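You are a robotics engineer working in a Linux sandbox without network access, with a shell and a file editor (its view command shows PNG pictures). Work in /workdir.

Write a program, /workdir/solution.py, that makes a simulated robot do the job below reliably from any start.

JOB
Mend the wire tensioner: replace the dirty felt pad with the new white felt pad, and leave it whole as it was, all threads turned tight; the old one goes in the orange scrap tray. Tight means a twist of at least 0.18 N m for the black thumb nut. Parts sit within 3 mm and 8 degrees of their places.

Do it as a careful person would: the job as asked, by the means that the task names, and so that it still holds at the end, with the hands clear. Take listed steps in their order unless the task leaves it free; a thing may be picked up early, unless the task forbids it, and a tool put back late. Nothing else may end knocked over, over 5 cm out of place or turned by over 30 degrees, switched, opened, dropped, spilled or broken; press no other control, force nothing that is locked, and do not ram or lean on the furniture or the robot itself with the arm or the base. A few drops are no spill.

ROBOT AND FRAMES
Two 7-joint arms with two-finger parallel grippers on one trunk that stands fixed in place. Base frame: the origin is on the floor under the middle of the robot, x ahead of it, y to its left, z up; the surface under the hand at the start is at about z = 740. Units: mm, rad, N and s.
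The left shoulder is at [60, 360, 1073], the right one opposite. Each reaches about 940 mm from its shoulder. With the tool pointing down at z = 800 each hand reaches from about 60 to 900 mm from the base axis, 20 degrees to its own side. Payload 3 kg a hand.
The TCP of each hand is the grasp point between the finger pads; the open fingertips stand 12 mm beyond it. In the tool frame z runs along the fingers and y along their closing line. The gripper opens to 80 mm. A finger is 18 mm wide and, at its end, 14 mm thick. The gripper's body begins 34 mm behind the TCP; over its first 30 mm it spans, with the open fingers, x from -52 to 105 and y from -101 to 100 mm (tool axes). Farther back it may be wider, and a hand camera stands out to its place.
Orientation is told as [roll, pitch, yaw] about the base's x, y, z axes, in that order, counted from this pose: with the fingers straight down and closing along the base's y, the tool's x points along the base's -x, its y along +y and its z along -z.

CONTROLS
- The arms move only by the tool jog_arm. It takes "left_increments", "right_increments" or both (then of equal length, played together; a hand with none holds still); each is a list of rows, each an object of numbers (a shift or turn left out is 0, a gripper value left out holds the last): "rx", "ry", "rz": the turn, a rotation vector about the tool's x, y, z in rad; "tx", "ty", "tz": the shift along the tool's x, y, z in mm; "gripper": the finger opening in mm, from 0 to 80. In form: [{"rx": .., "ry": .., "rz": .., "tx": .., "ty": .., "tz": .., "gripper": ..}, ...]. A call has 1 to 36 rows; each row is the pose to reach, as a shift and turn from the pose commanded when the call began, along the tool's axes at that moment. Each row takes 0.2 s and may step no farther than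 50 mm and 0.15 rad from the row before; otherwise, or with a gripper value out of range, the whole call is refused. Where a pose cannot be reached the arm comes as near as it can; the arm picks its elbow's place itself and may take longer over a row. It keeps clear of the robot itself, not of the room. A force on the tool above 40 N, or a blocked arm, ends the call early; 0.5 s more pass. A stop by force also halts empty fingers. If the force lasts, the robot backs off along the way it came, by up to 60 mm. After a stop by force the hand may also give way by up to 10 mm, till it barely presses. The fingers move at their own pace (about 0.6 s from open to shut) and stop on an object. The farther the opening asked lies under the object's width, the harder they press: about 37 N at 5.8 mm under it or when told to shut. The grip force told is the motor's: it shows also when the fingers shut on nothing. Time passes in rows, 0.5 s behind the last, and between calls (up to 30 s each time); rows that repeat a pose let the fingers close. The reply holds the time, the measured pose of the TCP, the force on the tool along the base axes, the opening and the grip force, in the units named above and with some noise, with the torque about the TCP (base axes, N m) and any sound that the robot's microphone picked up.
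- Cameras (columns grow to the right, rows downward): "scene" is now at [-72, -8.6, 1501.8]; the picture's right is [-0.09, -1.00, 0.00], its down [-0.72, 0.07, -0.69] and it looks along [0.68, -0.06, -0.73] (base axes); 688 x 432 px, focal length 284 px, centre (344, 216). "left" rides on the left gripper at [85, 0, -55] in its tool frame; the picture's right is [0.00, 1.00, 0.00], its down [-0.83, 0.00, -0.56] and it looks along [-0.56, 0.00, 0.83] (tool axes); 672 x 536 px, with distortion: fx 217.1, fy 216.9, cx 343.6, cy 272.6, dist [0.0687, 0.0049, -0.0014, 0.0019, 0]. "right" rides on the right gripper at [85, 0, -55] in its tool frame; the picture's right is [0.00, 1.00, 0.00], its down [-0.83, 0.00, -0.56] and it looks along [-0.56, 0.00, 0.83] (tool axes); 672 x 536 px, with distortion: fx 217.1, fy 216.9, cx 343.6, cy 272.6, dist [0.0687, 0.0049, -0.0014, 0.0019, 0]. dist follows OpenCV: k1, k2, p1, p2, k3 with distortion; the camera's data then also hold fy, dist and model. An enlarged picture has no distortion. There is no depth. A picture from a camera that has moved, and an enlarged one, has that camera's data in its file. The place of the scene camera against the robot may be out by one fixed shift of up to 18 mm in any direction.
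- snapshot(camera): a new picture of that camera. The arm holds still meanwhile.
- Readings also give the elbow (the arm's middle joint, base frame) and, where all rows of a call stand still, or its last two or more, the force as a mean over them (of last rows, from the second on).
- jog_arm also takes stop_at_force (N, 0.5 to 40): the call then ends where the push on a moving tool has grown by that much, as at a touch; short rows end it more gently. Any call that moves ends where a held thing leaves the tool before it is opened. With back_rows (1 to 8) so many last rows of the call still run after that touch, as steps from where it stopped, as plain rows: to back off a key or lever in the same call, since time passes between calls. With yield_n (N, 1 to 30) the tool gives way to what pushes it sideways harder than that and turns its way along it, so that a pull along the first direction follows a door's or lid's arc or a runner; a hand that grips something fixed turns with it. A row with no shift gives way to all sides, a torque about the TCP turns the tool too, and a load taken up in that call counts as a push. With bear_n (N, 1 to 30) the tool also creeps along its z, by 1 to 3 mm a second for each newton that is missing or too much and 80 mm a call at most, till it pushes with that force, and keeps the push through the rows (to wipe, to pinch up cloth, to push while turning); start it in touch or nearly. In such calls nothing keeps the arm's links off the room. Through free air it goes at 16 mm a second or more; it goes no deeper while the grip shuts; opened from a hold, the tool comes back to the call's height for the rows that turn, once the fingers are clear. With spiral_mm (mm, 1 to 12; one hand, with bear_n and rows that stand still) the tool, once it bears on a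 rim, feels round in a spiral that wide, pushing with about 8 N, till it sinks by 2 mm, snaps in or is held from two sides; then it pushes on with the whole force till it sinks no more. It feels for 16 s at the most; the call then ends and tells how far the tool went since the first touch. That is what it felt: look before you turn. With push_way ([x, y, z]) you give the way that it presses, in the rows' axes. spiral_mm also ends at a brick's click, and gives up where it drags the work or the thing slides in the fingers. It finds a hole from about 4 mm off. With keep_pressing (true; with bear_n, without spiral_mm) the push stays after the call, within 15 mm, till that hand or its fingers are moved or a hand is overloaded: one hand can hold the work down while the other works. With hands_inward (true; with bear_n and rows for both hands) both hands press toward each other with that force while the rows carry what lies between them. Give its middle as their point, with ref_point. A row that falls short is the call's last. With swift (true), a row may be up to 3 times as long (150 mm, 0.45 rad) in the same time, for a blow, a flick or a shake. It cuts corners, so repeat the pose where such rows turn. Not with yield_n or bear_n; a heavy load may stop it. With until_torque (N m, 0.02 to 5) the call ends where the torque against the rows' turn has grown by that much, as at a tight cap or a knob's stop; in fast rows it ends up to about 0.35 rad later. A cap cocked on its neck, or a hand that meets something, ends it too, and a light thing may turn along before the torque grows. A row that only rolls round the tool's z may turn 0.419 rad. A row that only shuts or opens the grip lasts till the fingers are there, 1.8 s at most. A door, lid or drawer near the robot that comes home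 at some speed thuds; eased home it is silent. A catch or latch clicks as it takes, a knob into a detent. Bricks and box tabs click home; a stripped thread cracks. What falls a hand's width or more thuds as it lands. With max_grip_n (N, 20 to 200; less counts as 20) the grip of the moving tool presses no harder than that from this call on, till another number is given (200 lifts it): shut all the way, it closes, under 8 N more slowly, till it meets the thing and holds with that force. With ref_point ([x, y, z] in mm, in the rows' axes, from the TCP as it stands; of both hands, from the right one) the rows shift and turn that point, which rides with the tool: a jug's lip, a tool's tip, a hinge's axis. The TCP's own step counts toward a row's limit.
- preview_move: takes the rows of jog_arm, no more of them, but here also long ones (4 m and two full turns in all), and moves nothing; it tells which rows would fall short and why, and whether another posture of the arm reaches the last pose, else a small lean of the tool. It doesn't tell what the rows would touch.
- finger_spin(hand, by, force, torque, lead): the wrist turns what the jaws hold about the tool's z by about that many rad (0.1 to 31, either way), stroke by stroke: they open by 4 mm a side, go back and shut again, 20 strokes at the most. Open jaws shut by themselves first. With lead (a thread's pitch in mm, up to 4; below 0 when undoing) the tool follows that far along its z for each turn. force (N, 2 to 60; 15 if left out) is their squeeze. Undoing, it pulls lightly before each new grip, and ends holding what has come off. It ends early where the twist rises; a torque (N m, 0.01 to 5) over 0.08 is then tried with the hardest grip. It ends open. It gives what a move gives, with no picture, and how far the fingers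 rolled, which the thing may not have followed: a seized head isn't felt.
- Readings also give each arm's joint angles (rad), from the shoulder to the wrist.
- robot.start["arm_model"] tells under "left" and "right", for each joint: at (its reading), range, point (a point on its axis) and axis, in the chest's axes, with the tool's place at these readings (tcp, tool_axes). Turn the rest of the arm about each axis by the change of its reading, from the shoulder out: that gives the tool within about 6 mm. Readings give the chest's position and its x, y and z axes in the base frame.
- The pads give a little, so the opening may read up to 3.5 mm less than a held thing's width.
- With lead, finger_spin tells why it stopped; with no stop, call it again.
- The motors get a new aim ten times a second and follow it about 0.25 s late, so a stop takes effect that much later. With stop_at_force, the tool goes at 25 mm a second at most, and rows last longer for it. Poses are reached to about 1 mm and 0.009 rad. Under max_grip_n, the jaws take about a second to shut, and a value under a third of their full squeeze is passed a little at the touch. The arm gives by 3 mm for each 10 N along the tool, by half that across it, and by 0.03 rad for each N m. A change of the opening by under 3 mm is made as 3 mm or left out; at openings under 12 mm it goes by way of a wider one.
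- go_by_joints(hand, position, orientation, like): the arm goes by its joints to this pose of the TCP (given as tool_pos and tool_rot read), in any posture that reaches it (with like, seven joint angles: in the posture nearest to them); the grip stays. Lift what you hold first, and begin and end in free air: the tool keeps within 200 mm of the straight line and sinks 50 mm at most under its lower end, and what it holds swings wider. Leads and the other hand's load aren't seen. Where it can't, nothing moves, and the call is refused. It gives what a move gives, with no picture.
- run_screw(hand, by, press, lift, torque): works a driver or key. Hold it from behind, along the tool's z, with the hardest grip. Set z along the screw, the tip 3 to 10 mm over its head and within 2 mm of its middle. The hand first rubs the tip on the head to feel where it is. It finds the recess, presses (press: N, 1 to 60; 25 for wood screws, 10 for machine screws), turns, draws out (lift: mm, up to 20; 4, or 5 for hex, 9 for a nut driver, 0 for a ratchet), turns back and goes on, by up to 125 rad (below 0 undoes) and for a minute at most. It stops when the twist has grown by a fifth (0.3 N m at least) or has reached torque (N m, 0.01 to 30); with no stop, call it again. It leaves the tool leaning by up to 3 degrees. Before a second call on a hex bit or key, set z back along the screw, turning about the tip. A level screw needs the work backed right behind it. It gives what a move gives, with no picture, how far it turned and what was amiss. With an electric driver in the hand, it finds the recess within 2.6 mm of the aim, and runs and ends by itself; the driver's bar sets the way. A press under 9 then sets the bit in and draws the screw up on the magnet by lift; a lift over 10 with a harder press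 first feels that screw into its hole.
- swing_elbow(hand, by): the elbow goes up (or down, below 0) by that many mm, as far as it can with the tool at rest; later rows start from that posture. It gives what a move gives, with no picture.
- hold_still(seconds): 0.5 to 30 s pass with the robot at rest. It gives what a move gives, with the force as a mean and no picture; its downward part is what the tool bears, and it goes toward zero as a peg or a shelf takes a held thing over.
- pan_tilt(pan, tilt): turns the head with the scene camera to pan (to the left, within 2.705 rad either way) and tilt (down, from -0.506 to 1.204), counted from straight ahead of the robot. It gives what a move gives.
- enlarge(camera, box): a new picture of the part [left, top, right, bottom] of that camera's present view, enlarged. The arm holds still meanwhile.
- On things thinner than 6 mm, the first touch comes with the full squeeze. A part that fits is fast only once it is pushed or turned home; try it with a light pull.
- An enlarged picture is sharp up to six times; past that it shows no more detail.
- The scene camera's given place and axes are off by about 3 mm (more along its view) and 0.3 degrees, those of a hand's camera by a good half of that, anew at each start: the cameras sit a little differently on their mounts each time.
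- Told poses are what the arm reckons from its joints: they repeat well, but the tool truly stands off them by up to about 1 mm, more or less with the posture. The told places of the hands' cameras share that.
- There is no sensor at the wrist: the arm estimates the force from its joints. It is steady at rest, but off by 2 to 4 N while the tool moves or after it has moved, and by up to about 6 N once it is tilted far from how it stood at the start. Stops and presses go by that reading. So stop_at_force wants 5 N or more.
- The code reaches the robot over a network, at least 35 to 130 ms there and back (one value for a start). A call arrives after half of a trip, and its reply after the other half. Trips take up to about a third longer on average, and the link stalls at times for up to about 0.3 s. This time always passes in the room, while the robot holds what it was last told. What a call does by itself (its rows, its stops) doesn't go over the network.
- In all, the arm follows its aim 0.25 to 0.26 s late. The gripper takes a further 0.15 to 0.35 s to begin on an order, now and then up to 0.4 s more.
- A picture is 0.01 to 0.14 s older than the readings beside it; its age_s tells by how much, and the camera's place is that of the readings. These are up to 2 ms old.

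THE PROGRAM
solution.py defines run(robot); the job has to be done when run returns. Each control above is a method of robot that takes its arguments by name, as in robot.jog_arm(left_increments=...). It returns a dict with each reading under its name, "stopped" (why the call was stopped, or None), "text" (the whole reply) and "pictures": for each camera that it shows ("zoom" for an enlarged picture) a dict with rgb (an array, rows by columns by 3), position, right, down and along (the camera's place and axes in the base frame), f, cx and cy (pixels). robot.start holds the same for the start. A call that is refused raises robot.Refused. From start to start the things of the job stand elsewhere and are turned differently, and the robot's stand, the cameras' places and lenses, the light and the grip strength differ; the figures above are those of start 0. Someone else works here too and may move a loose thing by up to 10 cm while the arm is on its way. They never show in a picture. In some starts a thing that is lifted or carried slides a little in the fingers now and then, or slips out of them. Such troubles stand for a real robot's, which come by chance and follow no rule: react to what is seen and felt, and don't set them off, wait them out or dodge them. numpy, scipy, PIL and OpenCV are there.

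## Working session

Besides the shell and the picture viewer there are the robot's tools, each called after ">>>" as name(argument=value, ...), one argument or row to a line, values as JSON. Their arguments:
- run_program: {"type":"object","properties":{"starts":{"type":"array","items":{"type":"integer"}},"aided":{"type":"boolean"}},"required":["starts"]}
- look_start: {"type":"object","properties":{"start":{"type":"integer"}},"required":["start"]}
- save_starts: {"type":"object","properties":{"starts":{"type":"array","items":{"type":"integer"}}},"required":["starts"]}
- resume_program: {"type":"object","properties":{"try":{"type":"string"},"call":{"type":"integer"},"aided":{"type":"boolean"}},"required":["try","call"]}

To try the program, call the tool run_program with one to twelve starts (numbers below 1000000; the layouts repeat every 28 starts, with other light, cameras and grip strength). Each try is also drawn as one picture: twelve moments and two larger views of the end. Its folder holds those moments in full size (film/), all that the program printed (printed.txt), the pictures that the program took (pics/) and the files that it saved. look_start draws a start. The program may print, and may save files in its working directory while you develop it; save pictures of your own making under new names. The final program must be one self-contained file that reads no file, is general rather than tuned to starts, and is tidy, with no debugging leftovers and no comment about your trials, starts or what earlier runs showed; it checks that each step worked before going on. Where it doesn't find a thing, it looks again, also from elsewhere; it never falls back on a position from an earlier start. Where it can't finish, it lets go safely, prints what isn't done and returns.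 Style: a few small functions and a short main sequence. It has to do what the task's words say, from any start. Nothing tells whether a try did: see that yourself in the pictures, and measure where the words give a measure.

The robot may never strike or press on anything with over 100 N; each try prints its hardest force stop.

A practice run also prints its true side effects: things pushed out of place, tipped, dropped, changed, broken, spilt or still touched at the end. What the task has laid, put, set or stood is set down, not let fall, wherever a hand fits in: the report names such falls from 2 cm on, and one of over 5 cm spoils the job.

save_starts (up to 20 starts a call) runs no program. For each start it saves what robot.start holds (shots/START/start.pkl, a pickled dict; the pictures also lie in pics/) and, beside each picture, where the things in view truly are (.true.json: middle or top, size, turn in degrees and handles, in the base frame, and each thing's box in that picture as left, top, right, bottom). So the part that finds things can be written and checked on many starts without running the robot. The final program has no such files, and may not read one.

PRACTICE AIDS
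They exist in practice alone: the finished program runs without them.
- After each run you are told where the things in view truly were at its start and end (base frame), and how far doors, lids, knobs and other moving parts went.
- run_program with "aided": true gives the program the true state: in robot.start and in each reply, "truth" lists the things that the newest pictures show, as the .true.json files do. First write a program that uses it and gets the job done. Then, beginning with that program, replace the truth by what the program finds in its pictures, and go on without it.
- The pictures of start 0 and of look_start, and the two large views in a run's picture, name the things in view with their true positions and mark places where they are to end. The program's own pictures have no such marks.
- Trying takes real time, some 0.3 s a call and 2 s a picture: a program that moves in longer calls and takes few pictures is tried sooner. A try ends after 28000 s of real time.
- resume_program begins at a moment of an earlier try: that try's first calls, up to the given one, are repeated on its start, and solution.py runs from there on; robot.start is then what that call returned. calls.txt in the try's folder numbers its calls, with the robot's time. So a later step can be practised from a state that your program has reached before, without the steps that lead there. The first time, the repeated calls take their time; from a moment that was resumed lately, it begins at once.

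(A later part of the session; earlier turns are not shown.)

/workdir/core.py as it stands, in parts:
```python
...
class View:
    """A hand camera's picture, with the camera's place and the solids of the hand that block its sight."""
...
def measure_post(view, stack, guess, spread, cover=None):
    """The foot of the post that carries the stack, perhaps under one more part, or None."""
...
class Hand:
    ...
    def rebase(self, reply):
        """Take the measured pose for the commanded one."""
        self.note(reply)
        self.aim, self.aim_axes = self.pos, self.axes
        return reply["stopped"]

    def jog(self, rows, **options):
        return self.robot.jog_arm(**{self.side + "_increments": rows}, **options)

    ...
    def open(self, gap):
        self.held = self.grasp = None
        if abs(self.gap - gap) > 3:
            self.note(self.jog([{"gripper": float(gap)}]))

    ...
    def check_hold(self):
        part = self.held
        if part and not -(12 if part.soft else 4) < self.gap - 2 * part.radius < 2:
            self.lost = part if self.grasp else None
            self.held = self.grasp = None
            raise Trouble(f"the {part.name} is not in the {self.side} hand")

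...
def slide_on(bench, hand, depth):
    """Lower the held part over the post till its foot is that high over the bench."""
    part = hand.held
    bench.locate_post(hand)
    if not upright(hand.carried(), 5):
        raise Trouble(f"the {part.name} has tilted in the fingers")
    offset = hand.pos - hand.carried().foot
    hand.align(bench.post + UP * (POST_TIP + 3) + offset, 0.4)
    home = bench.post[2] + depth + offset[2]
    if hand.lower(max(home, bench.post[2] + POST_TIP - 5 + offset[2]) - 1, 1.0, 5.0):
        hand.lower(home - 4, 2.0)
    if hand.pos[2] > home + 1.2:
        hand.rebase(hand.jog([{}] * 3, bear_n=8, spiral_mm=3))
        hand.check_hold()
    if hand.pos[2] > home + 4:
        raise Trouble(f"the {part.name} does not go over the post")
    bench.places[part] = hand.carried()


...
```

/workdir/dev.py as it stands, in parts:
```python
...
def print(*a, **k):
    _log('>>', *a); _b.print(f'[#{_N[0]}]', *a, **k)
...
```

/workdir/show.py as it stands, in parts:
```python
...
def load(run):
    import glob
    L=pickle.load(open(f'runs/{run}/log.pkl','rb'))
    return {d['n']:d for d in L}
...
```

```bash
cd /workdir; sed -n 112,200p runs/033_start238/calls.txt | tr '\n' ';'; echo; ls runs/033_start238/pics | grep png | tr '\n' ' '; echo; ls runs/033_start251/pics | tr '\n' ' '; echo; cat runs/033_start251/pics/$(ls runs/033_start251/pics | grep zoom.json | head -1); echo; cat dev.py | head -80; ls *.py
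```

```text
112 361.9 s jog_arm;113 362.0 s snapshot;114 364.7 s jog_arm;115 366.4 s jog_arm;116 367.6 s go_by_joints;117 367.7 s snapshot;118 369.3 s jog_arm;119 369.4 s enlarge;120 370.9 s jog_arm;121 371.0 s enlarge;122 373.4 s jog_arm;123 376.0 s jog_arm;124 376.1 s enlarge;125 377.4 s jog_arm;126 378.4 s jog_arm;127 381.1 s jog_arm;128 381.2 s enlarge;129 383.3 s jog_arm;130 385.3 s jog_arm;131 386.4 s jog_arm;132 387.7 s jog_arm;133 390.7 s jog_arm;134 390.8 s enlarge;135 393.7 s jog_arm;136 393.8 s enlarge;137 395.7 s jog_arm;138 395.8 s snapshot;139 397.4 s jog_arm;140 397.5 s enlarge;141 398.9 s jog_arm;142 399.0 s enlarge;143 401.8 s jog_arm;144 404.4 s jog_arm;145 404.5 s enlarge;146 405.5 s jog_arm;147 406.6 s jog_arm;148 407.6 s jog_arm;149 410.2 s jog_arm;150 410.3 s enlarge;151 412.4 s jog_arm;152 413.9 s jog_arm;153 415.1 s jog_arm;154 416.2 s jog_arm;155 417.2 s jog_arm;156 417.3 s enlarge;157 419.4 s jog_arm;158 419.5 s enlarge;159 421.6 s jog_arm;160 421.7 s snapshot;161 423.3 s jog_arm;162 423.4 s enlarge;163 424.8 s jog_arm;164 425.0 s enlarge;165 427.2 s jog_arm;166 430.0 s jog_arm;167 430.1 s enlarge;168 431.2 s jog_arm;169 432.2 s jog_arm;170 434.8 s jog_arm;171 434.9 s enlarge;172 436.6 s jog_arm;173 438.6 s jog_arm;174 440.8 s jog_arm;175 440.9 s enlarge;176 441.1 s enlarge;177 442.2 s jog_arm;178 443.2 s jog_arm;179 446.1 s jog_arm;180 450.7 s jog_arm;181 452.3 s jog_arm;182 453.3 s jog_arm;183 455.1 s jog_arm;184 456.2 s jog_arm;185 456.3 s enlarge;186 458.2 s jog_arm;187 461.2 s jog_arm;188 461.3 s enlarge;189 462.7 s jog_arm;190 463.8 s jog_arm;191 466.4 s jog_arm;192 466.5 s enlarge;193 468.2 s jog_arm;194 470.4 s jog_arm;195 472.3 s jog_arm;196 472.4 s enlarge;197 472.5 s enlarge;198 473.8 s jog_arm;199 476.6 s jog_arm;200 480.6 s jog_arm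;
000_left.png 000_right.png 000_scene.png 005_left.png 007_zoom.png 009_left.png 012_zoom.png 014_left.png 017_zoom.png 021_zoom.png 042_zoom.png 047_left.png 049_zoom.png 052_zoom.png 069_zoom.png 072_left.png 075_zoom.png 079_zoom.png 093_zoom.png 099_right.png 101_zoom.png 103_zoom.png 105_zoom.png 110_zoom.png 115_right.png 126_zoom.png 129_right.png 133_left.png 136_zoom.png 138_zoom.png 141_zoom.png 145_zoom.png 152_zoom.png 154_zoom.png 156_left.png 158_zoom.png 160_zoom.png 163_zoom.png 169_zoom.png 175_zoom.png 177_zoom.png 179_left.png 181_zoom.png 183_zoom.png 186_zoom.png 191_zoom.png 195_zoom.png 196_zoom.png 206_zoom.png 209_zoom.png 213_zoom.png 217_zoom.png 218_zoom.png 227_zoom.png 230_zoom.png 234_zoom.png 238_zoom.png 239_zoom.png 248_zoom.png 251_zoom.png 255_zoom.png 259_zoom.png 260_zoom.png 276_zoom.png 279_zoom.png 290_zoom.png 
000_left.json 000_left.png 000_right.json 000_right.png 000_scene.json 000_scene.png 005_left.json 005_left.png 007_zoom.json 007_zoom.png 009_left.json 009_left.png 012_zoom.json 012_zoom.png 014_left.json 014_left.png 017_zoom.json 017_zoom.png 021_zoom.json 021_zoom.png 042_zoom.json 042_zoom.png 046_left.json 046_left.png 048_zoom.json 048_zoom.png 051_zoom.json 051_zoom.png 066_zoom.json 066_zoom.png 069_left.json 069_left.png 071_zoom.json 071_zoom.png 076_zoom.json 076_zoom.png 090_zoom.json 090_zoom.png 096_right.json 096_right.png 098_zoom.json 098_zoom.png 100_zoom.json 100_zoom.png 102_zoom.json 102_zoom.png 107_zoom.json 107_zoom.png 112_right.json 112_right.png 123_zoom.json 123_zoom.png 126_right.json 126_right.png 129_left.json 129_left.png 132_zoom.json 132_zoom.png 134_zoom.json 134_zoom.png 137_zoom.json 137_zoom.png 141_zoom.json 141_zoom.png 145_zoom.json 145_zoom.png 146_zoom.json 146_zoom.png 157_zoom.json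 157_zoom.png 161_zoom.json 161_zoom.png 165_zoom.json 165_zoom.png 169_zoom.json 169_zoom.png 170_zoom.json 170_zoom.png 182_zoom.json 182_zoom.png 185_zoom.json 185_zoom.png 189_zoom.json 189_zoom.png 193_zoom.json 193_zoom.png 194_zoom.json 194_zoom.png 203_zoom.json 203_zoom.png 206_zoom.json 206_zoom.png 210_zoom.json 210_zoom.png 215_zoom.json 215_zoom.png 216_zoom.json 216_zoom.png 231_zoom.json 231_zoom.png 234_zoom.json 234_zoom.png 243_zoom.json 243_zoom.png 
{"position": [404.0, 60.3, 1155.1], "right": [0.0003, 1.0, 0.0009], "down": [0.8273, -0.0008, 0.5617], "along": [0.5617, 0.0006, -0.8274], "f": 610.8, "cx": 338.5, "cy": 23.3, "age_s": 0.018}


# ---------------------------------------------------------------- development logging
import pickle as _pk, sys as _sys, re as _re, traceback as _tb
_LOG = []
_N = [0]
_LAST = {}
_TXT = []
def _log(*a): _TXT.append(' '.join(map(str, a)))
import builtins as _b
def print(*a, **k):
    _log('>>', *a); _b.print(f'[#{_N[0]}]', *a, **k)
class _Spy:
    def __init__(s, r):
        _LAST.update(r.start); s._r = r; s.start = r.start; s.Refused = r.Refused
    def __getattr__(s, name):
        f = getattr(s._r, name)
        def call(**k):
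            _N[0] += 1
            out = f(**k)
            if 'time_s' in out: _LAST.update(out)
            rep = dict(_LAST, stopped=None); rep.update(out)
            rep['pictures'] = out.get('pictures')
            side = k.get('hand') or k.get('camera') or ('left' if 'left_increments' in k else 'right')
            extra = [l for l in rep['text'].split('\n') if not _re.match(r'(right_|left_|chest|head|time_s|left joints|right joints|stopped|[\d.]+ times)', l)]
            opts = {a: b for a, b in k.items() if not a.endswith('increments') and a not in ('hand', 'camera', 'box')}
            fr = _sys._getframe(1); names = []
            while fr and fr.f_code.co_name not in ('run', '_core_run', 'attempt'):
                if fr.f_code.co_name not in ('jog', 'move', '<genexpr>'): names.append(fr.f_code.co_name)
                fr = fr.f_back
            if name in ('snapshot', 'enlarge'): extra = ''
            _log(f"  #{_N[0]} {rep['time_s']} {name[:4]} {'<'.join(names[:4])} {side[0]} {rep[side+'_tool_pos']} y{rep[side+'_tool_rot'][2]} gap {rep[side+'_finger_gap']} g{rep[side+'_grip_force']} E{[int(v) for v in rep[side+'_elbow']]} {opts or ''} {('STOP ' + _re.sub(r'stopped in row|the commanded.*', '', rep['stopped'])[:70]) if rep['stopped'] else ''} {extra or ''}")
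            if rep.get('pictures'):
                _LOG.append(dict(n=_N[0], side=side, who=names, pic=next(iter(rep['pictures'].values())), pos=rep[side+'_tool_pos'], rot=rep[side+'_tool_rot'], gap=rep[side+'_finger_gap'], truth=rep.get('truth')))
            return out
        return call
def _truth(name):
    for t in (_LOG[-1]['truth'] or []) if _LOG else []:
        if t['name'] == name and 'centre' in t: return f"TRUE {t['centre']} tilt {t['tilt']} z{t['foot_top_z']}"
    return ''
_fit, _mp, _mpost, _view = fit_edges, measure_part, measure_post, Hand.view
_SH = [0, 0]
def fit_edges(*a, **k):
    pose, share = _fit(*a, **k); _SH[1] = _SH[0]; _SH[0] = (pose, share); return pose, share
def measure_part(view, part, guess, *a, **k):
    r = _mp(view, part, guess, *a, **k); pose, share = _SH[0]
    _log(f"     part {part.name} {'ok' if r else 'NO'} {np.round(pose.foot,2)} d{np.round(pose.foot-guess.foot,2)} tilt {np.degrees(np.arccos(np.clip(pose.axis[2],-1,1))):.1f} share {share:.2f} col {colour_share(view,part,pose):.2f}", _truth(part.name))
    if _LOG: _LOG[-1].setdefault('fits', []).append((part.name, pose.foot, pose.axis, share, bool(r), k.get('squash', np.eye(3))))
    return r
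def measure_post(view, stack, guess, *a, **k):
    r = _mpost(view, stack, guess, *a, **k); pose, share = _SH[0]
    _log(f"     post n{len(stack)} {'ok' if r is not None else 'NO'} {np.round(pose.foot,2)} d{np.round(pose.foot-guess,2)} share {share:.2f} " + (f"stack {np.round(_SH[1][0].foot-pose.foot,2)} {_SH[1][1]:.2f}" if r is not None else ''), _truth('pink wear disc'))
    if _LOG: _LOG[-1].setdefault('fits', []).append(('post', pose.foot, [p.name for p in stack], share, r is not None))
    return r
_sp = search_part
def search_part(views, part, place):
    global fit_edges
    got = []; keep = fit_edges
    def fe(*a, **k):
        r = _fit(*a, **k); got.append(r); return r
    fit_edges = fe
    try: r = _sp(views, part, place)
    finally: fit_edges = keep
    pose, share = max(got, key=lambda f: f[1]); pose = r or pose
    _log(f"     srch {part.name} {'ok' if r else 'NO'} mid {np.round(middle_of(part,pose),1)} axis {np.round(pose.axis,2)} tilt {np.degrees(np.arccos(np.clip(pose.axis[2],-1,1))):.1f} share {share:.2f} {[round(float(f[1]),2) for f in got]}", _truth(part.name))
    for d in _LOG[-2:]: d.setdefault('fits', []).append((part.name, pose.foot, pose.axis, share, bool(r), np.eye(3))); d['place'] = place
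    return r
def _view2(self, picture):
    if _LOG: _LOG[-1].update(mount=self.mount, bench=self.bench_colour, held=self.held and self.held.name)
    return _view(self, picture)
Hand.view = _view2
_core_run = run
def run(robot):
    try:
        _core_run(_Spy(robot))
    except Exception:
        _tb.print_exc(file=_sys.stdout)
    open('log.txt', 'w').write('\n'.join(_TXT) + '\n')
    for d in _LOG:
        d['pic'] = dict(d['pic'], rgb=cv2.imencode('.jpg', np.ascontiguousarray(d['pic']['rgb']), [cv2.IMWRITE_JPEG_QUALITY, 97, cv2.IMWRITE_JPEG_SAMPLING_FACTOR, cv2.IMWRITE_JPEG_SAMPLING_FACTOR_444])[1])
base.py
cal.py
cal2.py
cal3.py
cal4.py
cols.py
colstat.py
core.py
core_v1.py
core_v2.py
dev.py
exp1.py
exp10.py
exp11.py
exp12.py
exp13.py
exp14.py
exp15.py
exp16.py
exp17.py
exp2.py
exp3.py
exp4.py
exp5.py
exp6.py
exp7.py
exp8.py
exp9.py
final_v1.py
fp.py
low.py
mg.py
mont.py
shares.py
show.py
solution.py
stat1.py
stat2.py
summ.py
t.py
t1.py
t2.py
t3.py
t4.py
t5.py
t6.py
t7.py
t8.py
t9.py
vis.py
```

```bash
cd /workdir; cat > mm.py <<'EOF'
import sys
from PIL import Image, ImageDraw
d, out, names = sys.argv[1], sys.argv[2], sys.argv[3:]
W,H=300,240
cols=5; rows=(len(names)+cols-1)//cols
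im=Image.new('RGB',(W*cols,H*rows))
import glob
for i,n in enumerate(names):
    f=glob.glob(f'{d}/pics/{n}_*.png')[0]
    t=Image.open(f).convert('RGB').resize((W,H))
    ImageDraw.Draw(t).text((4,4),n,fill=(255,0,0))
    im.paste(t,((i%cols)*W,(i//cols)*H))
im.save(out)
EOF
python mm.py runs/033_start238 pics/m238.png 141 145 152 154 156 163 169 175 177 179 186 191 195 196 206
cat > drift.py <<'EOF'
import sys, json, glob, numpy as np
from PIL import Image
import core as c
d=sys.argv[1]
post=np.array([float(v) for v in sys.argv[2:5]])
for f in sorted(glob.glob(d+'/pics/*_zoom.json')):
    j=json.load(open(f)); j['rgb']=np.array(Image.open(f[:-5]+'.png').convert('RGB'))
    o=np.array(j['position'])
    if abs(o[2]-905)>4 or np.linalg.norm(o[:2]-post[:2])>100: continue
    v=c.View(j,o,[],np.array([150,150,135.]))
    r=c.measure_post(v,[c.WEAR_DISC],post,3.0)
    print(f[-13:-10], o, None if r is None else np.round(r,1))
EOF
python drift.py runs/033_start251 727 24 740
```

```text
012 [665.8 -33.3 904. ] None
017 [666.7 -35.4 904.4] None
048 [665.7 -35.2 904.9] None
071 [666.2 -35.2 905.3] [726.1  25.2 739.8]
100 [668.  -36.  906.2] [727.9  25.1 738.4]
102 [667.2 -35.4 906.5] [728.   25.1 738.4]
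145 [664.6 -34.9 905.1] [726.1  24.9 740.7]
146 [664.6 -34.8 905.1] [726.4  25.2 739.9]
157 [665.8 -35.1 904.7] [726.   24.9 740.2]
169 [665.9 -34.6 905.9] [726.2  25.2 740.1]
170 [665.9 -34.6 905.9] [726.1  25.  740.2]
182 [666.2 -35.8 904.2] [725.9  24.9 739.9]
193 [665.7 -35.3 905.1] [726.   25.  740.1]
194 [665.7 -35.3 905. ] [726.  25. 740.]
203 [666.9 -35.  905.1] None
215 [665.5 -35.6 904.9] None
216 [665.5 -35.6 904.8] [726.3  25.2 740. ]
231 [666.5 -34.4 905.2] None
243 [663.5 -33.  905.1] None
```

View /workdir/pics/m238.png

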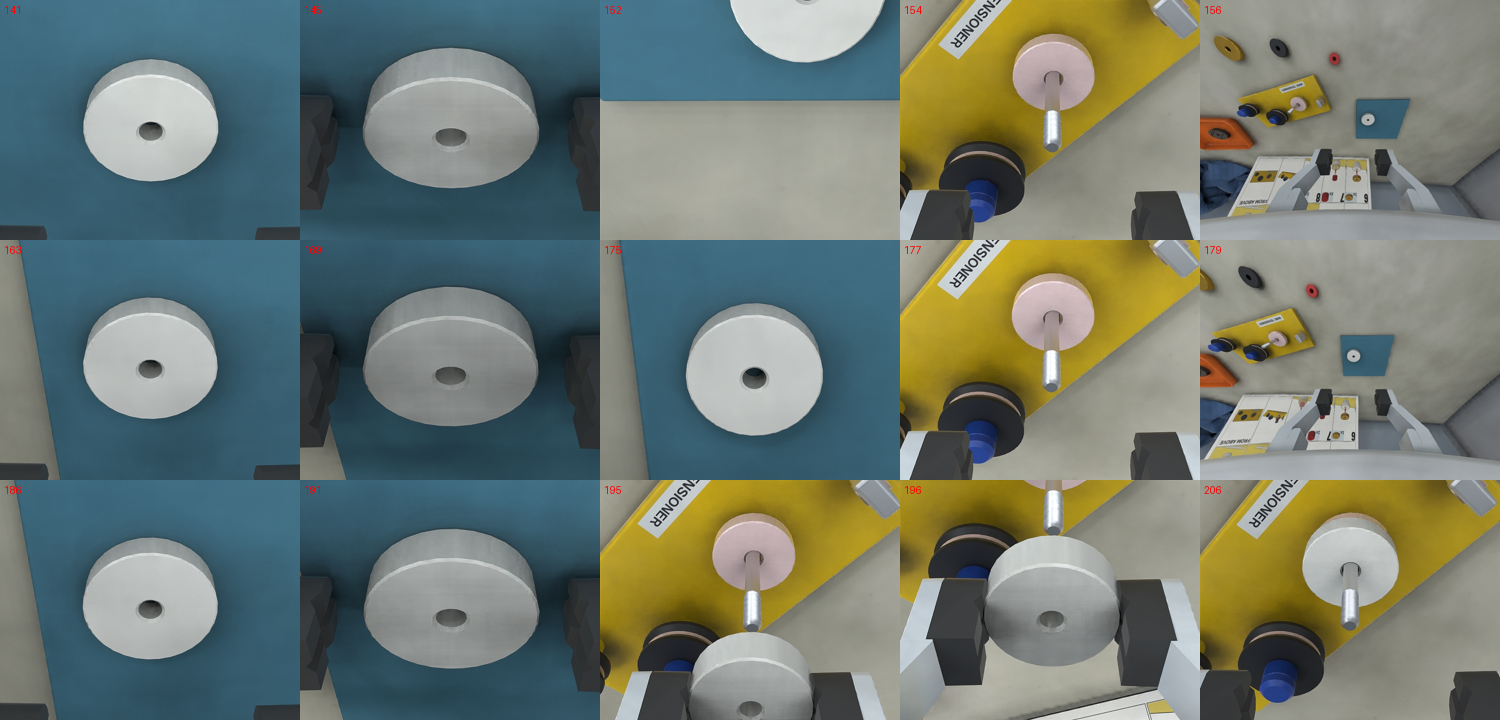

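```bash
cd /workdir; cat core.py dev.py > solution.py; tail -12 dev.py; cat summ.py | head -40; grep -h "spiral" runs/03[0-1]*/log.txt runs/029*/log.txt 2>/dev/null | cut -c1-420 | head -30
```

```text
    return _view(self, picture)
Hand.view = _view2
_core_run = run
def run(robot):
    try:
        _core_run(_Spy(robot))
    except Exception:
        _tb.print_exc(file=_sys.stdout)
    open('log.txt', 'w').write('\n'.join(_TXT) + '\n')
    for d in _LOG:
        d['pic'] = dict(d['pic'], rgb=cv2.imencode('.jpg', np.ascontiguousarray(d['pic']['rgb']), [cv2.IMWRITE_JPEG_QUALITY, 97, cv2.IMWRITE_JPEG_SAMPLING_FACTOR, cv2.IMWRITE_JPEG_SAMPLING_FACTOR_444])[1])
    _pk.dump(_LOG, open('log.pkl', 'wb'))
import json,pickle,glob
import numpy as np
for s in range(28):
    th={}
    for c in ['scene','left','right']:
        for t in json.load(open(f'shots/{s}/pics/000_{c}.true.json'))['things']:
            if 'centre' in t: th.setdefault(t['name'],t)
    st=pickle.load(open(f'shots/{s}/start.pkl','rb'))
    sc=st['pictures']['scene']
    print(s,'L',st['left_tool_pos'],'R',st['right_tool_pos'],st['left_tool_rot'] if any(st['left_tool_rot']) else '',st['right_tool_rot'] if any(st['right_tool_rot']) else '',st.get('head pan, tilt'), st['chest position'][2], 'cam',sc['position'],sc['f'],sc['rgb'].shape, st['pictures']['left']['f'],st['pictures']['left']['rgb'].shape)
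    o=''
    for n,k in [('tensioner plate','pl'),('black thumb nut','nut'),('white felt pad','w'),('spares board','b'),('orange scrap tray','tr'),('tensioner leaflet','lf'),('blue work t-shirt','sh')]:
        t=th.get(n)
        if t: o+=f" {k}{[int(v) for v in t['centre']]}@{t.get('yaw')}"
    print('    ',o.replace(', ',','), set(th)-{'tensioner plate','pink wear disc','white felt pad','brass pressure disc','red spring bush','large wire pulley','small wire pulley','black thumb nut','blue axle cap','dirty felt pad','spares board','orange scrap tray','tensioner leaflet','blue work t-shirt'})
    sizes={n:tuple(t['size']) for n,t in th.items() if 'size' in t}
    if s==0: s0=sizes
    d={n:v for n,v in sizes.items() if s0.get(n)!=v}
    if d: print('     diff',d)
  #199 475.5 jog_ slide_on<screw_on l [603.7, 98.1, 827.3] y0.003 gap 24.8 g32.7 E[269, 266, 1304] {'bear_n': 8, 'spiral_mm': 3} STOP  3 (left hand): it sank and bears again, or is held from two sides;  ['the left tool went since the first touch: [-0.5, 0.1, -2.6]']
  #207 505.4 jog_ slide_on<screw_on l [628.3, -1.5, 826.8] y-0.26 gap 24.9 g36.7 E[288, 223, 1262] {'bear_n': 8, 'spiral_mm': 3} STOP  3 (left hand): it sank and bears again, or is held from two sides;  ['the left tool went since the first touch: [-0.9, 0.1, -2.3]']
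  #206 495.5 jog_ slide_on<screw_on l [451.3, 18.9, 826.4] y-0.908 gap 24.9 g33.5 E[221, 261, 1339] {'bear_n': 8, 'spiral_mm': 3} STOP  3 (left hand): it sank and bears again, or is held from two sides;  ['the left tool went since the first touch: [-0.6, 0.5, -2.2]']
  #151 401.8 jog_ slide_on<put_on l [552.1, -90.9, 787.8] y-0.134 gap 30.8 g17.9 E[266, 175, 1246] {'bear_n': 8, 'spiral_mm': 3} STOP  3 (left hand): it sank and bears again, or is held from two sides;  ['the left tool went since the first touch: [-0.7, 0.1, -39.4]']
  #213 487.2 jog_ slide_on<screw_on l [552.7, -91.0, 826.8] y-0.126 gap 24.6 g31.5 E[261, 189, 1265] {'bear_n': 8, 'spiral_mm': 3} STOP  3 (left hand): it sank and bears again, or is held from two sides;  ['the left tool went since the first touch: [-0.2, 0.3, -2.8]']
  #138 397.7 jog_ slide_on<put_on l [564.1, 35.4, 788.9] y0.26 gap 30.4 g19.4 E[274, 236, 1287] {'bear_n': 8, 'spiral_mm': 3} STOP  3 (left hand): it sank and bears again, or is held from two sides;  ['the left tool went since the first touch: [-0.8, 0.3, 0.1]']
  #201 498.5 jog_ slide_on<screw_on l [622.6, -82.2, 826.3] y-0.522 gap 25.1 g36.4 E[290, 189, 1228] {'bear_n': 8, 'spiral_mm': 3} STOP  3 (left hand): it sank and bears again, or is held from two sides;  ['the left tool went since the first touch: [-0.5, 0.2, -2.1]']
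  #202 478.5 jog_ slide_on<screw_on l [428.0, -130.2, 826.1] y0.403 gap 24.8 g37.2 E[214, 181, 1299] {'bear_n': 8, 'spiral_mm': 3} STOP  3 (left hand): it sank and bears again, or is held from two sides;  ['the left tool went since the first touch: [-0.8, 0.5, 0.1]']
  #138 394.7 jog_ slide_on<put_on l [684.5, -90.3, 787.2] y-0.131 gap 30.8 g18.9 E[321, 176, 1145] {'bear_n': 8, 'spiral_mm': 3} STOP  3 (left hand): it sank and bears again, or is held from two sides;  ['the left tool went since the first touch: [-1.0, 0.3, -39.5]']
  #204 486.7 jog_ slide_on<screw_on l [685.4, -90.6, 826.2] y-0.133 gap 24.9 g31.6 E[317, 180, 1166] {'bear_n': 8, 'spiral_mm': 3} STOP  3 (left hand): it sank and bears again, or is held from two sides;  ['the left tool went since the first touch: [-0.9, 0.1, -2.6]']
  #201 491.5 jog_ slide_on<screw_on l [736.7, 69.0, 827.6] y-0.393 gap 24.6 g36.8 E[335, 248, 1208] {'bear_n': 8, 'spiral_mm': 3} STOP  3 (left hand): it sank and bears again, or is held from two sides;  ['the left tool went since the first touch: [-0.4, 0.3, -2.5]']
  #203 480.6 jog_ slide_on<screw_on l [553.2, 26.3, 826.5] y-0.787 gap 24.8 g32.2 E[262, 254, 1306] {'bear_n': 8, 'spiral_mm': 3} STOP  3 (left hand): it sank and bears again, or is held from two sides;  ['the left tool went since the first touch: [-0.1, 0.0, 0.0]']
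  #212 511.2 jog_ slide_on<screw_on l [618.1, 45.2, 826.2] y-0.391 gap 24.9 g32.6 E[284, 250, 1283] {'bear_n': 8, 'spiral_mm': 3} STOP  3 (left hand): it sank and bears again, or is held from two sides;  ['the left tool went since the first touch: [-0.8, 0.0, -2.7]']
  #214 507.0 jog_ slide_on<screw_on l [536.8, -25.3, 826.5] y-0.646 gap 25.1 g34.5 E[266, 241, 1297] {'bear_n': 8, 'spiral_mm': 3} STOP  3 (left hand): it sank and bears again, or is held from two sides;  ['the left tool went since the first touch: [0.0, 0.0, 0.0]']
```

>>> run_program(
  starts=[251],
  aided=true,
)

```text
start 251: the program ran to its end; ended at 698 s after 221 calls; force stops 0; side effects: none; picture: runs/034_start251/film.png
truly, at the start (base frame, mm): tensioner plate middle [722.0, -16.0, 777.0], turned -97.0 degrees; pink wear disc middle [727.0, 24.0, 770.0], turned -97.0 degrees; white felt pad middle [665.0, 302.0, 750.0], turned -89.0 degrees; brass pressure disc middle [727.0, 24.0, 787.0], turned -97.0 degrees; red spring bush middle [727.0, 24.0, 799.0], turned -97.0 degrees; large wire pulley middle [734.0, -46.0, 774.0], turned -97.0 degrees; small wire pulley middle [695.0, -86.0, 774.0], turned -97.0 degrees; black thumb nut middle [727.0, 24.0, 813.0], turned -97.0 degrees; blue axle cap middle [734.0, -46.0, 788.0], turned -97.0 degrees; blue axle cap middle [695.0, -86.0, 788.0], turned -97.0 degrees; dirty felt pad middle [727.0, 24.0, 778.0], turned -97.0 degrees; orange scrap tray top [651.0, -230.0, 744.0], turned -71.0 degrees; spares board middle [665.0, 302.0, 743.0], turned -89.0 degrees; orange scrap tray middle [651.0, -230.0, 751.0], turned -71.0 degrees; tensioner leaflet middle [914.0, 26.0, 873.0], turned -89.0 degrees
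truly, at the end (base frame, mm): tensioner plate middle [721.0, -15.0, 777.0], turned -97.0 degrees; pink wear disc middle [727.0, 24.0, 770.0], turned -97.0 degrees; white felt pad middle [726.0, 24.0, 778.0], turned -44.0 degrees; brass pressure disc middle [727.0, 24.0, 787.0], turned -98.0 degrees; red spring bush middle [727.0, 24.0, 799.0], turned -98.0 degrees; large wire pulley middle [734.0, -45.0, 774.0], turned -97.0 degrees; small wire pulley middle [695.0, -86.0, 774.0], turned -97.0 degrees; black thumb nut middle [726.0, 24.0, 813.0], turned -137.0 degrees; blue axle cap middle [734.0, -45.0, 788.0], turned -97.0 degrees; blue axle cap middle [695.0, -86.0, 788.0], turned -97.0 degrees; dirty felt pad middle [656.0, -233.0, 748.0], turned -144.0 degrees; orange scrap tray top [651.0, -230.0, 744.0], turned -71.0 degrees; spares board middle [665.0, 302.0, 743.0], turned -89.0 degrees; orange scrap tray middle [651.0, -230.0, 751.0], turned -71.0 degrees
[#221] The tensioner is mended.
```

```bash
cd /workdir; grep -n "screw_on" runs/034_start251/log.txt | cut -c1-330 | tail -28; cat > exp18.py <<'EOF'
def run(robot):
    print(robot.start["text"][:1500])
    r = robot.snapshot(camera="left")
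    for t in r.get("truth", []):
        if 'centre' in t and t['name'] in ('tensioner plate', 'pink wear disc', 'black thumb nut'):
            print(t['name'], t['centre'], t.get('tilt'), t.get('foot_top_z'))
EOF
cp exp18.py solution.py
```

```text
224:  #187 464.7 enla zoom<find_at<find<screw_on l [625.7, 50.2, 800.2] y0.002 gap 36.1 g0.0 E[296, 245, 1266]   
226:  #188 465.9 jog_ open<take_hold<fetch<screw_on l [625.7, 50.1, 800.2] y0.002 gap 42.2 g0.0 E[296, 246, 1266]   
228:  #190 469.7 jog_ lower<take_hold<fetch<screw_on l [626.6, 49.7, 754.0] y0.002 gap 42.2 g0.2 E[313, 237, 1239] {'stop_at_force': 7.0}  
229:  #191 469.7 enla zoom<take_hold<fetch<screw_on l [626.6, 49.7, 754.0] y0.002 gap 42.2 g0.2 E[313, 237, 1239]   
232:  #193 471.9 jog_ grip<take_hold<fetch<screw_on l [624.8, 49.4, 755.3] y0.002 gap 24.7 g37.1 E[311, 236, 1241] {'max_grip_n': 35}  
233:  #194 474.1 jog_ go<rise<fetch<screw_on l [625.9, 49.7, 849.6] y0.002 gap 24.7 g37.2 E[279, 253, 1291]   
239:  #198 477.6 jog_ go<align<slide_on<screw_on l [726.4, 24.5, 832.9] y0.782 gap 24.7 g37.1 E[324, 218, 1202]   
240:  #199 479.8 jog_ lower<slide_on<screw_on l [726.3, 24.0, 829.1] y0.782 gap 24.7 g36.8 E[325, 217, 1200] {'stop_at_force': 5.0} STOP  8 (left hand): the force on the tool changed by as much as was asked; 
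241:  #200 481.1 jog_ lower<slide_on<screw_on l [725.7, 23.4, 827.0] y0.782 gap 24.7 g37.4 E[325, 216, 1198] {'stop_at_force': 5.0} STOP  4 (left hand): the force on the tool changed by as much as was asked; 
242:  #201 482.3 jog_ lower<slide_on<screw_on l [725.7, 23.4, 827.0] y0.782 gap 24.7 g37.1 E[325, 216, 1198] {'stop_at_force': 5.0}  
243:  #202 483.8 jog_ lower<slide_on<screw_on l [725.7, 23.4, 827.0] y0.782 gap 24.7 g37.3 E[325, 216, 1198] {'stop_at_force': 7.0} STOP  3 (left hand): the force on the tool changed by as much as was asked; 
244:  #203 550.7 fing spin<run_down<screw_on l [726.2, 24.3, 825.1] y2.766 gap 39.1 g0.0 E[361, 288, 1178] {'by': 20.0, 'lead': 1.0, 'force': 25, 'torque': 0.12}  ['fingers rolled: 20.001', 'strokes: 7']
245:  #204 614.2 fing spin<run_down<screw_on l [726.3, 23.9, 823.6] y2.234 gap 39.1 g0.0 E[364, 296, 1173] {'by': 20.0, 'lead': 1.0, 'force': 25, 'torque': 0.12}  ['fingers rolled: 16.232', 'strokes: 6']
246:  #205 639.4 fing spin<run_down<screw_on l [725.9, 25.2, 823.6] y-1.544 gap 38.8 g0.1 E[343, 249, 1192] {'by': 20.0, 'lead': 1.0, 'force': 25, 'torque': 0.12} STOP the twist at the wrist rose to the torque asked for ['fingers rolled: 1.518', 'strokes: 3']
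247:  #206 640.6 jog_ open<check_seated<screw_on l [725.9, 25.2, 823.6] y-1.544 gap 41.8 g0.2 E[343, 249, 1192]   
253:  #210 647.5 jog_ go<align<take_hold<screw_on l [725.9, 24.2, 850.3] y0.785 gap 41.8 g0.0 E[315, 207, 1209]   
254:  #211 649.6 jog_ lower<take_hold<screw_on l [725.8, 23.9, 816.1] y0.785 gap 41.8 g0.1 E[321, 204, 1192] {'stop_at_force': 7.0}  
255:  #212 649.6 enla zoom<take_hold<screw_on l [725.8, 23.9, 816.1] y0.785 gap 41.8 g0.1 E[321, 204, 1192]   
257:  #213 651.4 jog_ grip<take_hold<screw_on l [725.7, 24.0, 816.2] y0.785 gap 24.7 g36.8 E[321, 204, 1192] {'max_grip_n': 35}  
258:  #214 664.0 fing spin<tighten<screw_on l [725.6, 24.2, 816.0] y0.621 gap 38.8 g0.1 E[323, 208, 1192] {'by': 1.0, 'lead': 1.0, 'force': 60, 'torque': 0.315} STOP the twist at the wrist rose to the torque asked for ['fingers rolled: 0.017', 'strokes: 2']
259:  #215 676.8 fing spin<tighten<screw_on l [725.8, 24.4, 815.8] y0.559 gap 38.8 g0.1 E[323, 209, 1192] {'by': 1.0, 'lead': 1.0, 'force': 60, 'torque': 0.315} STOP the twist at the wrist rose to the torque asked for ['fingers rolled: 0.017', 'strokes: 2']
260:  #216 689.8 fing spin<tighten<screw_on l [725.6, 24.2, 815.7] y0.506 gap 38.8 g0.0 E[324, 210, 1193] {'by': 1.0, 'lead': 1.0, 'force': 60, 'torque': 0.315} STOP the twist at the wrist rose to the torque asked for ['fingers rolled: 0.017', 'strokes: 2']
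261:  #217 691.0 jog_ open<check_seated<screw_on l [725.6, 24.2, 815.7] y0.504 gap 41.8 g0.0 E[324, 210, 1193]   
```

>>> resume_program(
  try="runs/033_start251",
  call=198,
  aided=true,
)

```text
start 251: the program ran to its end; ended at 495 s after 1 calls; force stops 0; side effects: wt nut is still touched; picture: runs/035_start251/film.png
truly, at the start (base frame, mm): tensioner plate middle [722.0, -16.0, 777.0], turned -97.0 degrees; pink wear disc middle [727.0, 24.0, 770.0], turned -97.0 degrees; white felt pad middle [665.0, 302.0, 750.0], turned -89.0 degrees; brass pressure disc middle [727.0, 24.0, 787.0], turned -97.0 degrees; red spring bush middle [727.0, 24.0, 799.0], turned -97.0 degrees; large wire pulley middle [734.0, -46.0, 774.0], turned -97.0 degrees; small wire pulley middle [695.0, -86.0, 774.0], turned -97.0 degrees; black thumb nut middle [727.0, 24.0, 813.0], turned -97.0 degrees; blue axle cap middle [734.0, -46.0, 788.0], turned -97.0 degrees; blue axle cap middle [695.0, -86.0, 788.0], turned -97.0 degrees; dirty felt pad middle [727.0, 24.0, 778.0], turned -97.0 degrees; orange scrap tray top [651.0, -230.0, 744.0], turned -71.0 degrees; spares board middle [665.0, 302.0, 743.0], turned -89.0 degrees; orange scrap tray middle [651.0, -230.0, 751.0], turned -71.0 degrees; tensioner leaflet middle [914.0, 26.0, 873.0], turned -89.0 degrees
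truly, at the end (base frame, mm): tensioner plate middle [720.0, -14.0, 777.0], turned -96.0 degrees; pink wear disc middle [724.0, 26.0, 770.0], turned -96.0 degrees; white felt pad middle [724.0, 26.0, 778.0], turned -43.0 degrees; brass pressure disc middle [724.0, 26.0, 787.0], turned -96.0 degrees; red spring bush middle [724.0, 26.0, 799.0], turned -96.0 degrees; large wire pulley middle [733.0, -43.0, 774.0], turned -96.0 degrees; small wire pulley middle [695.0, -85.0, 774.0], turned -96.0 degrees; black thumb nut middle [724.0, 26.0, 819.0], turned -103.0 degrees; blue axle cap middle [733.0, -43.0, 788.0], turned -96.0 degrees; blue axle cap middle [694.0, -85.0, 788.0], turned -96.0 degrees; dirty felt pad middle [655.0, -233.0, 748.0], turned -145.0 degrees; orange scrap tray top [651.0, -230.0, 744.0], turned -71.0 degrees; tensioner leaflet middle [914.0, 26.0, 873.0], turned -89.0 degrees; orange scrap tray middle [651.0, -230.0, 751.0], turned -71.0 degrees; spares board middle [665.0, 302.0, 743.0], turned -89.0 degrees; blue work t-shirt middle [918.0, -341.0, 786.0], its own corners (two of the hem, then the upper outer ends) [[1017.0, -384.0, 742.0], [985.0, -366.0, 741.0], [1015.0, -302.0, 770.0], [1015.0, -316.0, 744.0]], the middle of its top edge [860.0, -319.0, 818.0], 12% lying open
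time_s: 494.8
left_tool_pos: [723.0, 25.7, 826.1]
left_tool_rot: [-0.005, -0.01, 0.77]
left_ft_force: [7.7, -6.7, 6.2]
left_mean force: [0.5, -1.34, 6.79]
left_moment: [0.12, 0.03, 0.17]
left_finger_gap: 24.7
left_grip_force: 36.9
left_joint angles: [0.517, 0.906, -0.065, 1.33, 0.056, 0.901, 1.21]
left_elbow: [323.0, 217.0, 1203.0]
right_tool_pos: [480.5, -420.5, 1000.0]
right_tool_rot: [0.002, 0.003, -0.002]
right_ft_force: [-2.5, -0.3, 0.5]
right_mean force: [-1.52, -0.16, 0.18]
right_moment: [-0.14, -0.41, -0.06]
right_finger_gap: 47.9
right_grip_force: 0.0
right_joint angles: [0.105, -0.279, -0.246, 2.564, -0.089, 0.855, -0.073]
right_elbow: [52.0, -381.1, 1399.1]
left joints allow a turn about the tool's z of: [5.236, -1.047]
the left tool went since the first touch: [-3.9, 1.7, -2.0]
chest position: [0.0, -0.2, 1073.0]
chest axes: [[1.0, 0.0, 0.0], [0.0, 1.0, 0.0002], [0.0, -0.0002, 1.0]]
tensioner plate [720.0, -14.0, 778.0] 0 [740.0, 815.0]
pink wear disc [724.0, 26.0, 770.0] 0 [766.0, 774.0]
black thumb nut [724.0, 26.0, 819.0] 0 [812.0, 826.0]
```

```bash
cd /workdir; cat > exp18.py <<'EOF'
def run(robot):
    def show(r):
        print(r["time_s"], r["left_tool_pos"], r["left_ft_force"], r["left_finger_gap"], r.get("stopped"), [l for l in r["text"].split("\n") if "went" in l or "bear" in l])
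        s = robot.snapshot(camera="left")
        for t in s.get("truth", []):
            if 'centre' in t and t['name'] in ('pink wear disc', 'black thumb nut'):
                print('   ', t['name'], t['centre'], t.get('tilt'), t.get('foot_top_z'))
    show(robot.start)
    show(robot.jog_arm(left_increments=[{}] * 3, bear_n=8))
    show(robot.jog_arm(left_increments=[{}] * 3, bear_n=8))
EOF
cp exp18.py solution.py
```

```text
(no output)
```

>>> resume_program(
  try="runs/033_start251",
  call=197,
  aided=true,
)

```text
start 251: the program ran to its end; ended at 480 s after 5 calls; force stops 0; side effects: wt nut is still touched; picture: runs/036_start251/film.png
truly, at the start (base frame, mm): tensioner plate middle [722.0, -16.0, 777.0], turned -97.0 degrees; pink wear disc middle [727.0, 24.0, 770.0], turned -97.0 degrees; white felt pad middle [665.0, 302.0, 750.0], turned -89.0 degrees; brass pressure disc middle [727.0, 24.0, 787.0], turned -97.0 degrees; red spring bush middle [727.0, 24.0, 799.0], turned -97.0 degrees; large wire pulley middle [734.0, -46.0, 774.0], turned -97.0 degrees; small wire pulley middle [695.0, -86.0, 774.0], turned -97.0 degrees; black thumb nut middle [727.0, 24.0, 813.0], turned -97.0 degrees; blue axle cap middle [734.0, -46.0, 788.0], turned -97.0 degrees; blue axle cap middle [695.0, -86.0, 788.0], turned -97.0 degrees; dirty felt pad middle [727.0, 24.0, 778.0], turned -97.0 degrees; orange scrap tray top [651.0, -230.0, 744.0], turned -71.0 degrees; spares board middle [665.0, 302.0, 743.0], turned -89.0 degrees; orange scrap tray middle [651.0, -230.0, 751.0], turned -71.0 degrees; tensioner leaflet middle [914.0, 26.0, 873.0], turned -89.0 degrees
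truly, at the end (base frame, mm): tensioner plate middle [722.0, -16.0, 777.0], turned -97.0 degrees; pink wear disc middle [727.0, 24.0, 770.0], turned -97.0 degrees; white felt pad middle [727.0, 24.0, 778.0], turned -44.0 degrees; brass pressure disc middle [727.0, 24.0, 787.0], turned -98.0 degrees; red spring bush middle [727.0, 24.0, 799.0], turned -98.0 degrees; large wire pulley middle [734.0, -45.0, 774.0], turned -97.0 degrees; small wire pulley middle [695.0, -86.0, 774.0], turned -97.0 degrees; black thumb nut middle [727.0, 24.0, 819.0], turned -103.0 degrees; blue axle cap middle [734.0, -45.0, 788.0], turned -97.0 degrees; blue axle cap middle [695.0, -86.0, 788.0], turned -97.0 degrees; dirty felt pad middle [655.0, -233.0, 748.0], turned -145.0 degrees; orange scrap tray top [651.0, -230.0, 744.0], turned -71.0 degrees; tensioner leaflet middle [914.0, 26.0, 873.0], turned -89.0 degrees; orange scrap tray middle [651.0, -230.0, 751.0], turned -71.0 degrees; spares board middle [665.0, 302.0, 743.0], turned -89.0 degrees; blue work t-shirt middle [918.0, -341.0, 786.0], its own corners (two of the hem, then the upper outer ends) [[1017.0, -384.0, 742.0], [985.0, -366.0, 741.0], [1015.0, -302.0, 770.0], [1015.0, -316.0, 744.0]], the middle of its top edge [860.0, -319.0, 818.0], 12% lying open
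477.7 [726.9, 24.1, 828.2] [0.1, -0.6, -2.2] 24.7 stopped in row 5 (left hand): the force on the tool changed by as much as was asked; the commanded pose now lies on the row's line, as far along as the tool got []
    pink wear disc [727.0, 24.0, 770.0] 0 [766.0, 774.0]
    black thumb nut [728.0, 25.0, 821.0] 1 [814.0, 828.0]
478.9 [726.3, 23.5, 825.9] [-5.4, 0.5, 9.6] 24.7 None []
    pink wear disc [727.0, 24.0, 770.0] 0 [766.0, 774.0]
    black thumb nut [727.0, 24.0, 819.0] 0 [812.0, 826.0]
480.2 [726.4, 23.5, 825.9] [-6.3, 0.6, 8.1] 24.7 None []
    pink wear disc [727.0, 24.0, 770.0] 0 [766.0, 774.0]
    black thumb nut [727.0, 24.0, 819.0] 0 [812.0, 826.0]
```

```bash
cd /workdir; python - <<'EOF'
s=open('core.py').read()
old='''    if hand.pos[2] > home + 1.2:
        hand.rebase(hand.jog([{}] * 3, bear_n=8, spiral_mm=3))
        hand.check_hold()
'''
new='''    # A straight press comes first, since feeling round can drag the loose plate along.
    for feel_round in ({}, {"spiral_mm": 3}):
        if hand.pos[2] > home + 1.2:
            hand.rebase(hand.jog([{}] * 3, bear_n=8, **feel_round))
            hand.check_hold()
'''
assert s.count(old)==1
open('core.py','w').write(s.replace(old,new))
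EOF
diff final_v1.py core.py; sed -i "s/'black thumb nut'/'white felt pad'/" exp18.py; cp exp18.py solution.py
```

```text
944,946c944,948
<     if hand.pos[2] > home + 1.2:
<         hand.rebase(hand.jog([{}] * 3, bear_n=8, spiral_mm=3))
<         hand.check_hold()
---
>     # A straight press comes first, since feeling round can drag the loose plate along.
>     for feel_round in ({}, {"spiral_mm": 3}):
>         if hand.pos[2] > home + 1.2:
>             hand.rebase(hand.jog([{}] * 3, bear_n=8, **feel_round))
>             hand.check_hold()
```

>>> resume_program(
  try="runs/033_start251",
  call=132,
  aided=true,
)

```text
start 251: the program ran to its end; ended at 385 s after 5 calls; force stops 0; side effects: wt pad is still touched; picture: runs/037_start251/film.png
truly, at the start (base frame, mm): tensioner plate middle [722.0, -16.0, 777.0], turned -97.0 degrees; pink wear disc middle [727.0, 24.0, 770.0], turned -97.0 degrees; white felt pad middle [665.0, 302.0, 750.0], turned -89.0 degrees; brass pressure disc middle [727.0, 24.0, 787.0], turned -97.0 degrees; red spring bush middle [727.0, 24.0, 799.0], turned -97.0 degrees; large wire pulley middle [734.0, -46.0, 774.0], turned -97.0 degrees; small wire pulley middle [695.0, -86.0, 774.0], turned -97.0 degrees; black thumb nut middle [727.0, 24.0, 813.0], turned -97.0 degrees; blue axle cap middle [734.0, -46.0, 788.0], turned -97.0 degrees; blue axle cap middle [695.0, -86.0, 788.0], turned -97.0 degrees; dirty felt pad middle [727.0, 24.0, 778.0], turned -97.0 degrees; orange scrap tray top [651.0, -230.0, 744.0], turned -71.0 degrees; spares board middle [665.0, 302.0, 743.0], turned -89.0 degrees; orange scrap tray middle [651.0, -230.0, 751.0], turned -71.0 degrees; tensioner leaflet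 middle [914.0, 26.0, 873.0], turned -89.0 degrees
truly, at the end (base frame, mm): tensioner plate middle [722.0, -16.0, 777.0], turned -97.0 degrees; pink wear disc middle [727.0, 24.0, 770.0], turned -97.0 degrees; white felt pad middle [727.0, 24.0, 801.0], turned -44.0 degrees; brass pressure disc middle [629.0, 148.0, 744.0], turned -142.0 degrees; red spring bush middle [612.0, -28.0, 747.0], turned -141.0 degrees; large wire pulley middle [734.0, -45.0, 774.0], turned -97.0 degrees; small wire pulley middle [695.0, -86.0, 774.0], turned -97.0 degrees; black thumb nut middle [624.0, 59.0, 747.0], turned -147.0 degrees; blue axle cap middle [734.0, -46.0, 788.0], turned -97.0 degrees; blue axle cap middle [695.0, -86.0, 788.0], turned -97.0 degrees; dirty felt pad middle [655.0, -233.0, 748.0], turned -145.0 degrees; orange scrap tray top [651.0, -230.0, 744.0], turned -71.0 degrees; tensioner leaflet middle [914.0, 26.0, 873.0], turned -89.0 degrees; orange scrap tray middle [651.0, -230.0, 751.0], turned -71.0 degrees; spares board middle [665.0, 302.0, 743.0], turned -89.0 degrees; blue work t-shirt middle [918.0, -341.0, 786.0], its own corners (two of the hem, then the upper outer ends) [[1017.0, -384.0, 742.0], [985.0, -366.0, 741.0], [1015.0, -302.0, 770.0], [1015.0, -316.0, 744.0]], the middle of its top edge [860.0, -319.0, 818.0], 12% lying open
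382.6 [726.5, 24.7, 831.7] [-0.1, -0.8, -1.4] 31.5 None []
    pink wear disc [727.0, 24.0, 770.0] 0 [766.0, 774.0]
    white felt pad [726.0, 24.0, 822.0] 1 [818.0, 827.0]
383.8 [726.9, 24.3, 820.6] [0.3, -1.0, -0.3] 31.5 None []
    pink wear disc [727.0, 24.0, 770.0] 0 [766.0, 774.0]
    white felt pad [727.0, 24.0, 811.0] 1 [806.0, 816.0]
385.0 [726.7, 24.1, 809.7] [-0.4, 0.6, 1.1] 31.5 None []
    pink wear disc [727.0, 24.0, 770.0] 0 [766.0, 774.0]
    white felt pad [727.0, 24.0, 801.0] 1 [796.0, 805.0]
```

```bash
cd /workdir; sed -i 's/hand.jog(\[{}\] \* 3, bear_n=8, \*\*feel_round)/hand.jog([{}] * 20, bear_n=8, **feel_round)/' core.py; diff final_v1.py core.py; cat > exp18.py <<'EOF'
def run(robot):
    def show(tag, r):
        print(tag, r["time_s"], r["left_tool_pos"], r["left_ft_force"], r["left_finger_gap"], r.get("stopped"), [l for l in r["text"].split("\n") if "went" in l])
        s = robot.snapshot(camera="left")
        print('      ', [(t['name'][:5], t['centre'], t.get('tilt')) for t in s.get("truth", []) if 'centre' in t and t['name'] in ('pink wear disc', 'white felt pad')])
        return r
    z0 = robot.start["left_tool_pos"][2]
    def up(r, dx=0):
        d = r["left_tool_pos"][2] - z0
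        r = robot.jog_arm(left_increments=[{"tz": d * k / 10} for k in [*range(1, 11), 10]])
        return robot.jog_arm(left_increments=[{"tx": dx}] * 3)
    r = show('plain', robot.jog_arm(left_increments=[{}] * 20, bear_n=8))
    r = show('up', up(r, 3.0))
    r = show('plain off', robot.jog_arm(left_increments=[{}] * 20, bear_n=8))
    r = show('spiral', robot.jog_arm(left_increments=[{}] * 20, bear_n=8, spiral_mm=3))
EOF
cp exp18.py solution.py
```

```text
944,946c944,948
<     if hand.pos[2] > home + 1.2:
<         hand.rebase(hand.jog([{}] * 3, bear_n=8, spiral_mm=3))
<         hand.check_hold()
---
>     # A straight press comes first, since feeling round can drag the loose plate along.
>     for feel_round in ({}, {"spiral_mm": 3}):
>         if hand.pos[2] > home + 1.2:
>             hand.rebase(hand.jog([{}] * 20, bear_n=8, **feel_round))
>             hand.check_hold()
```

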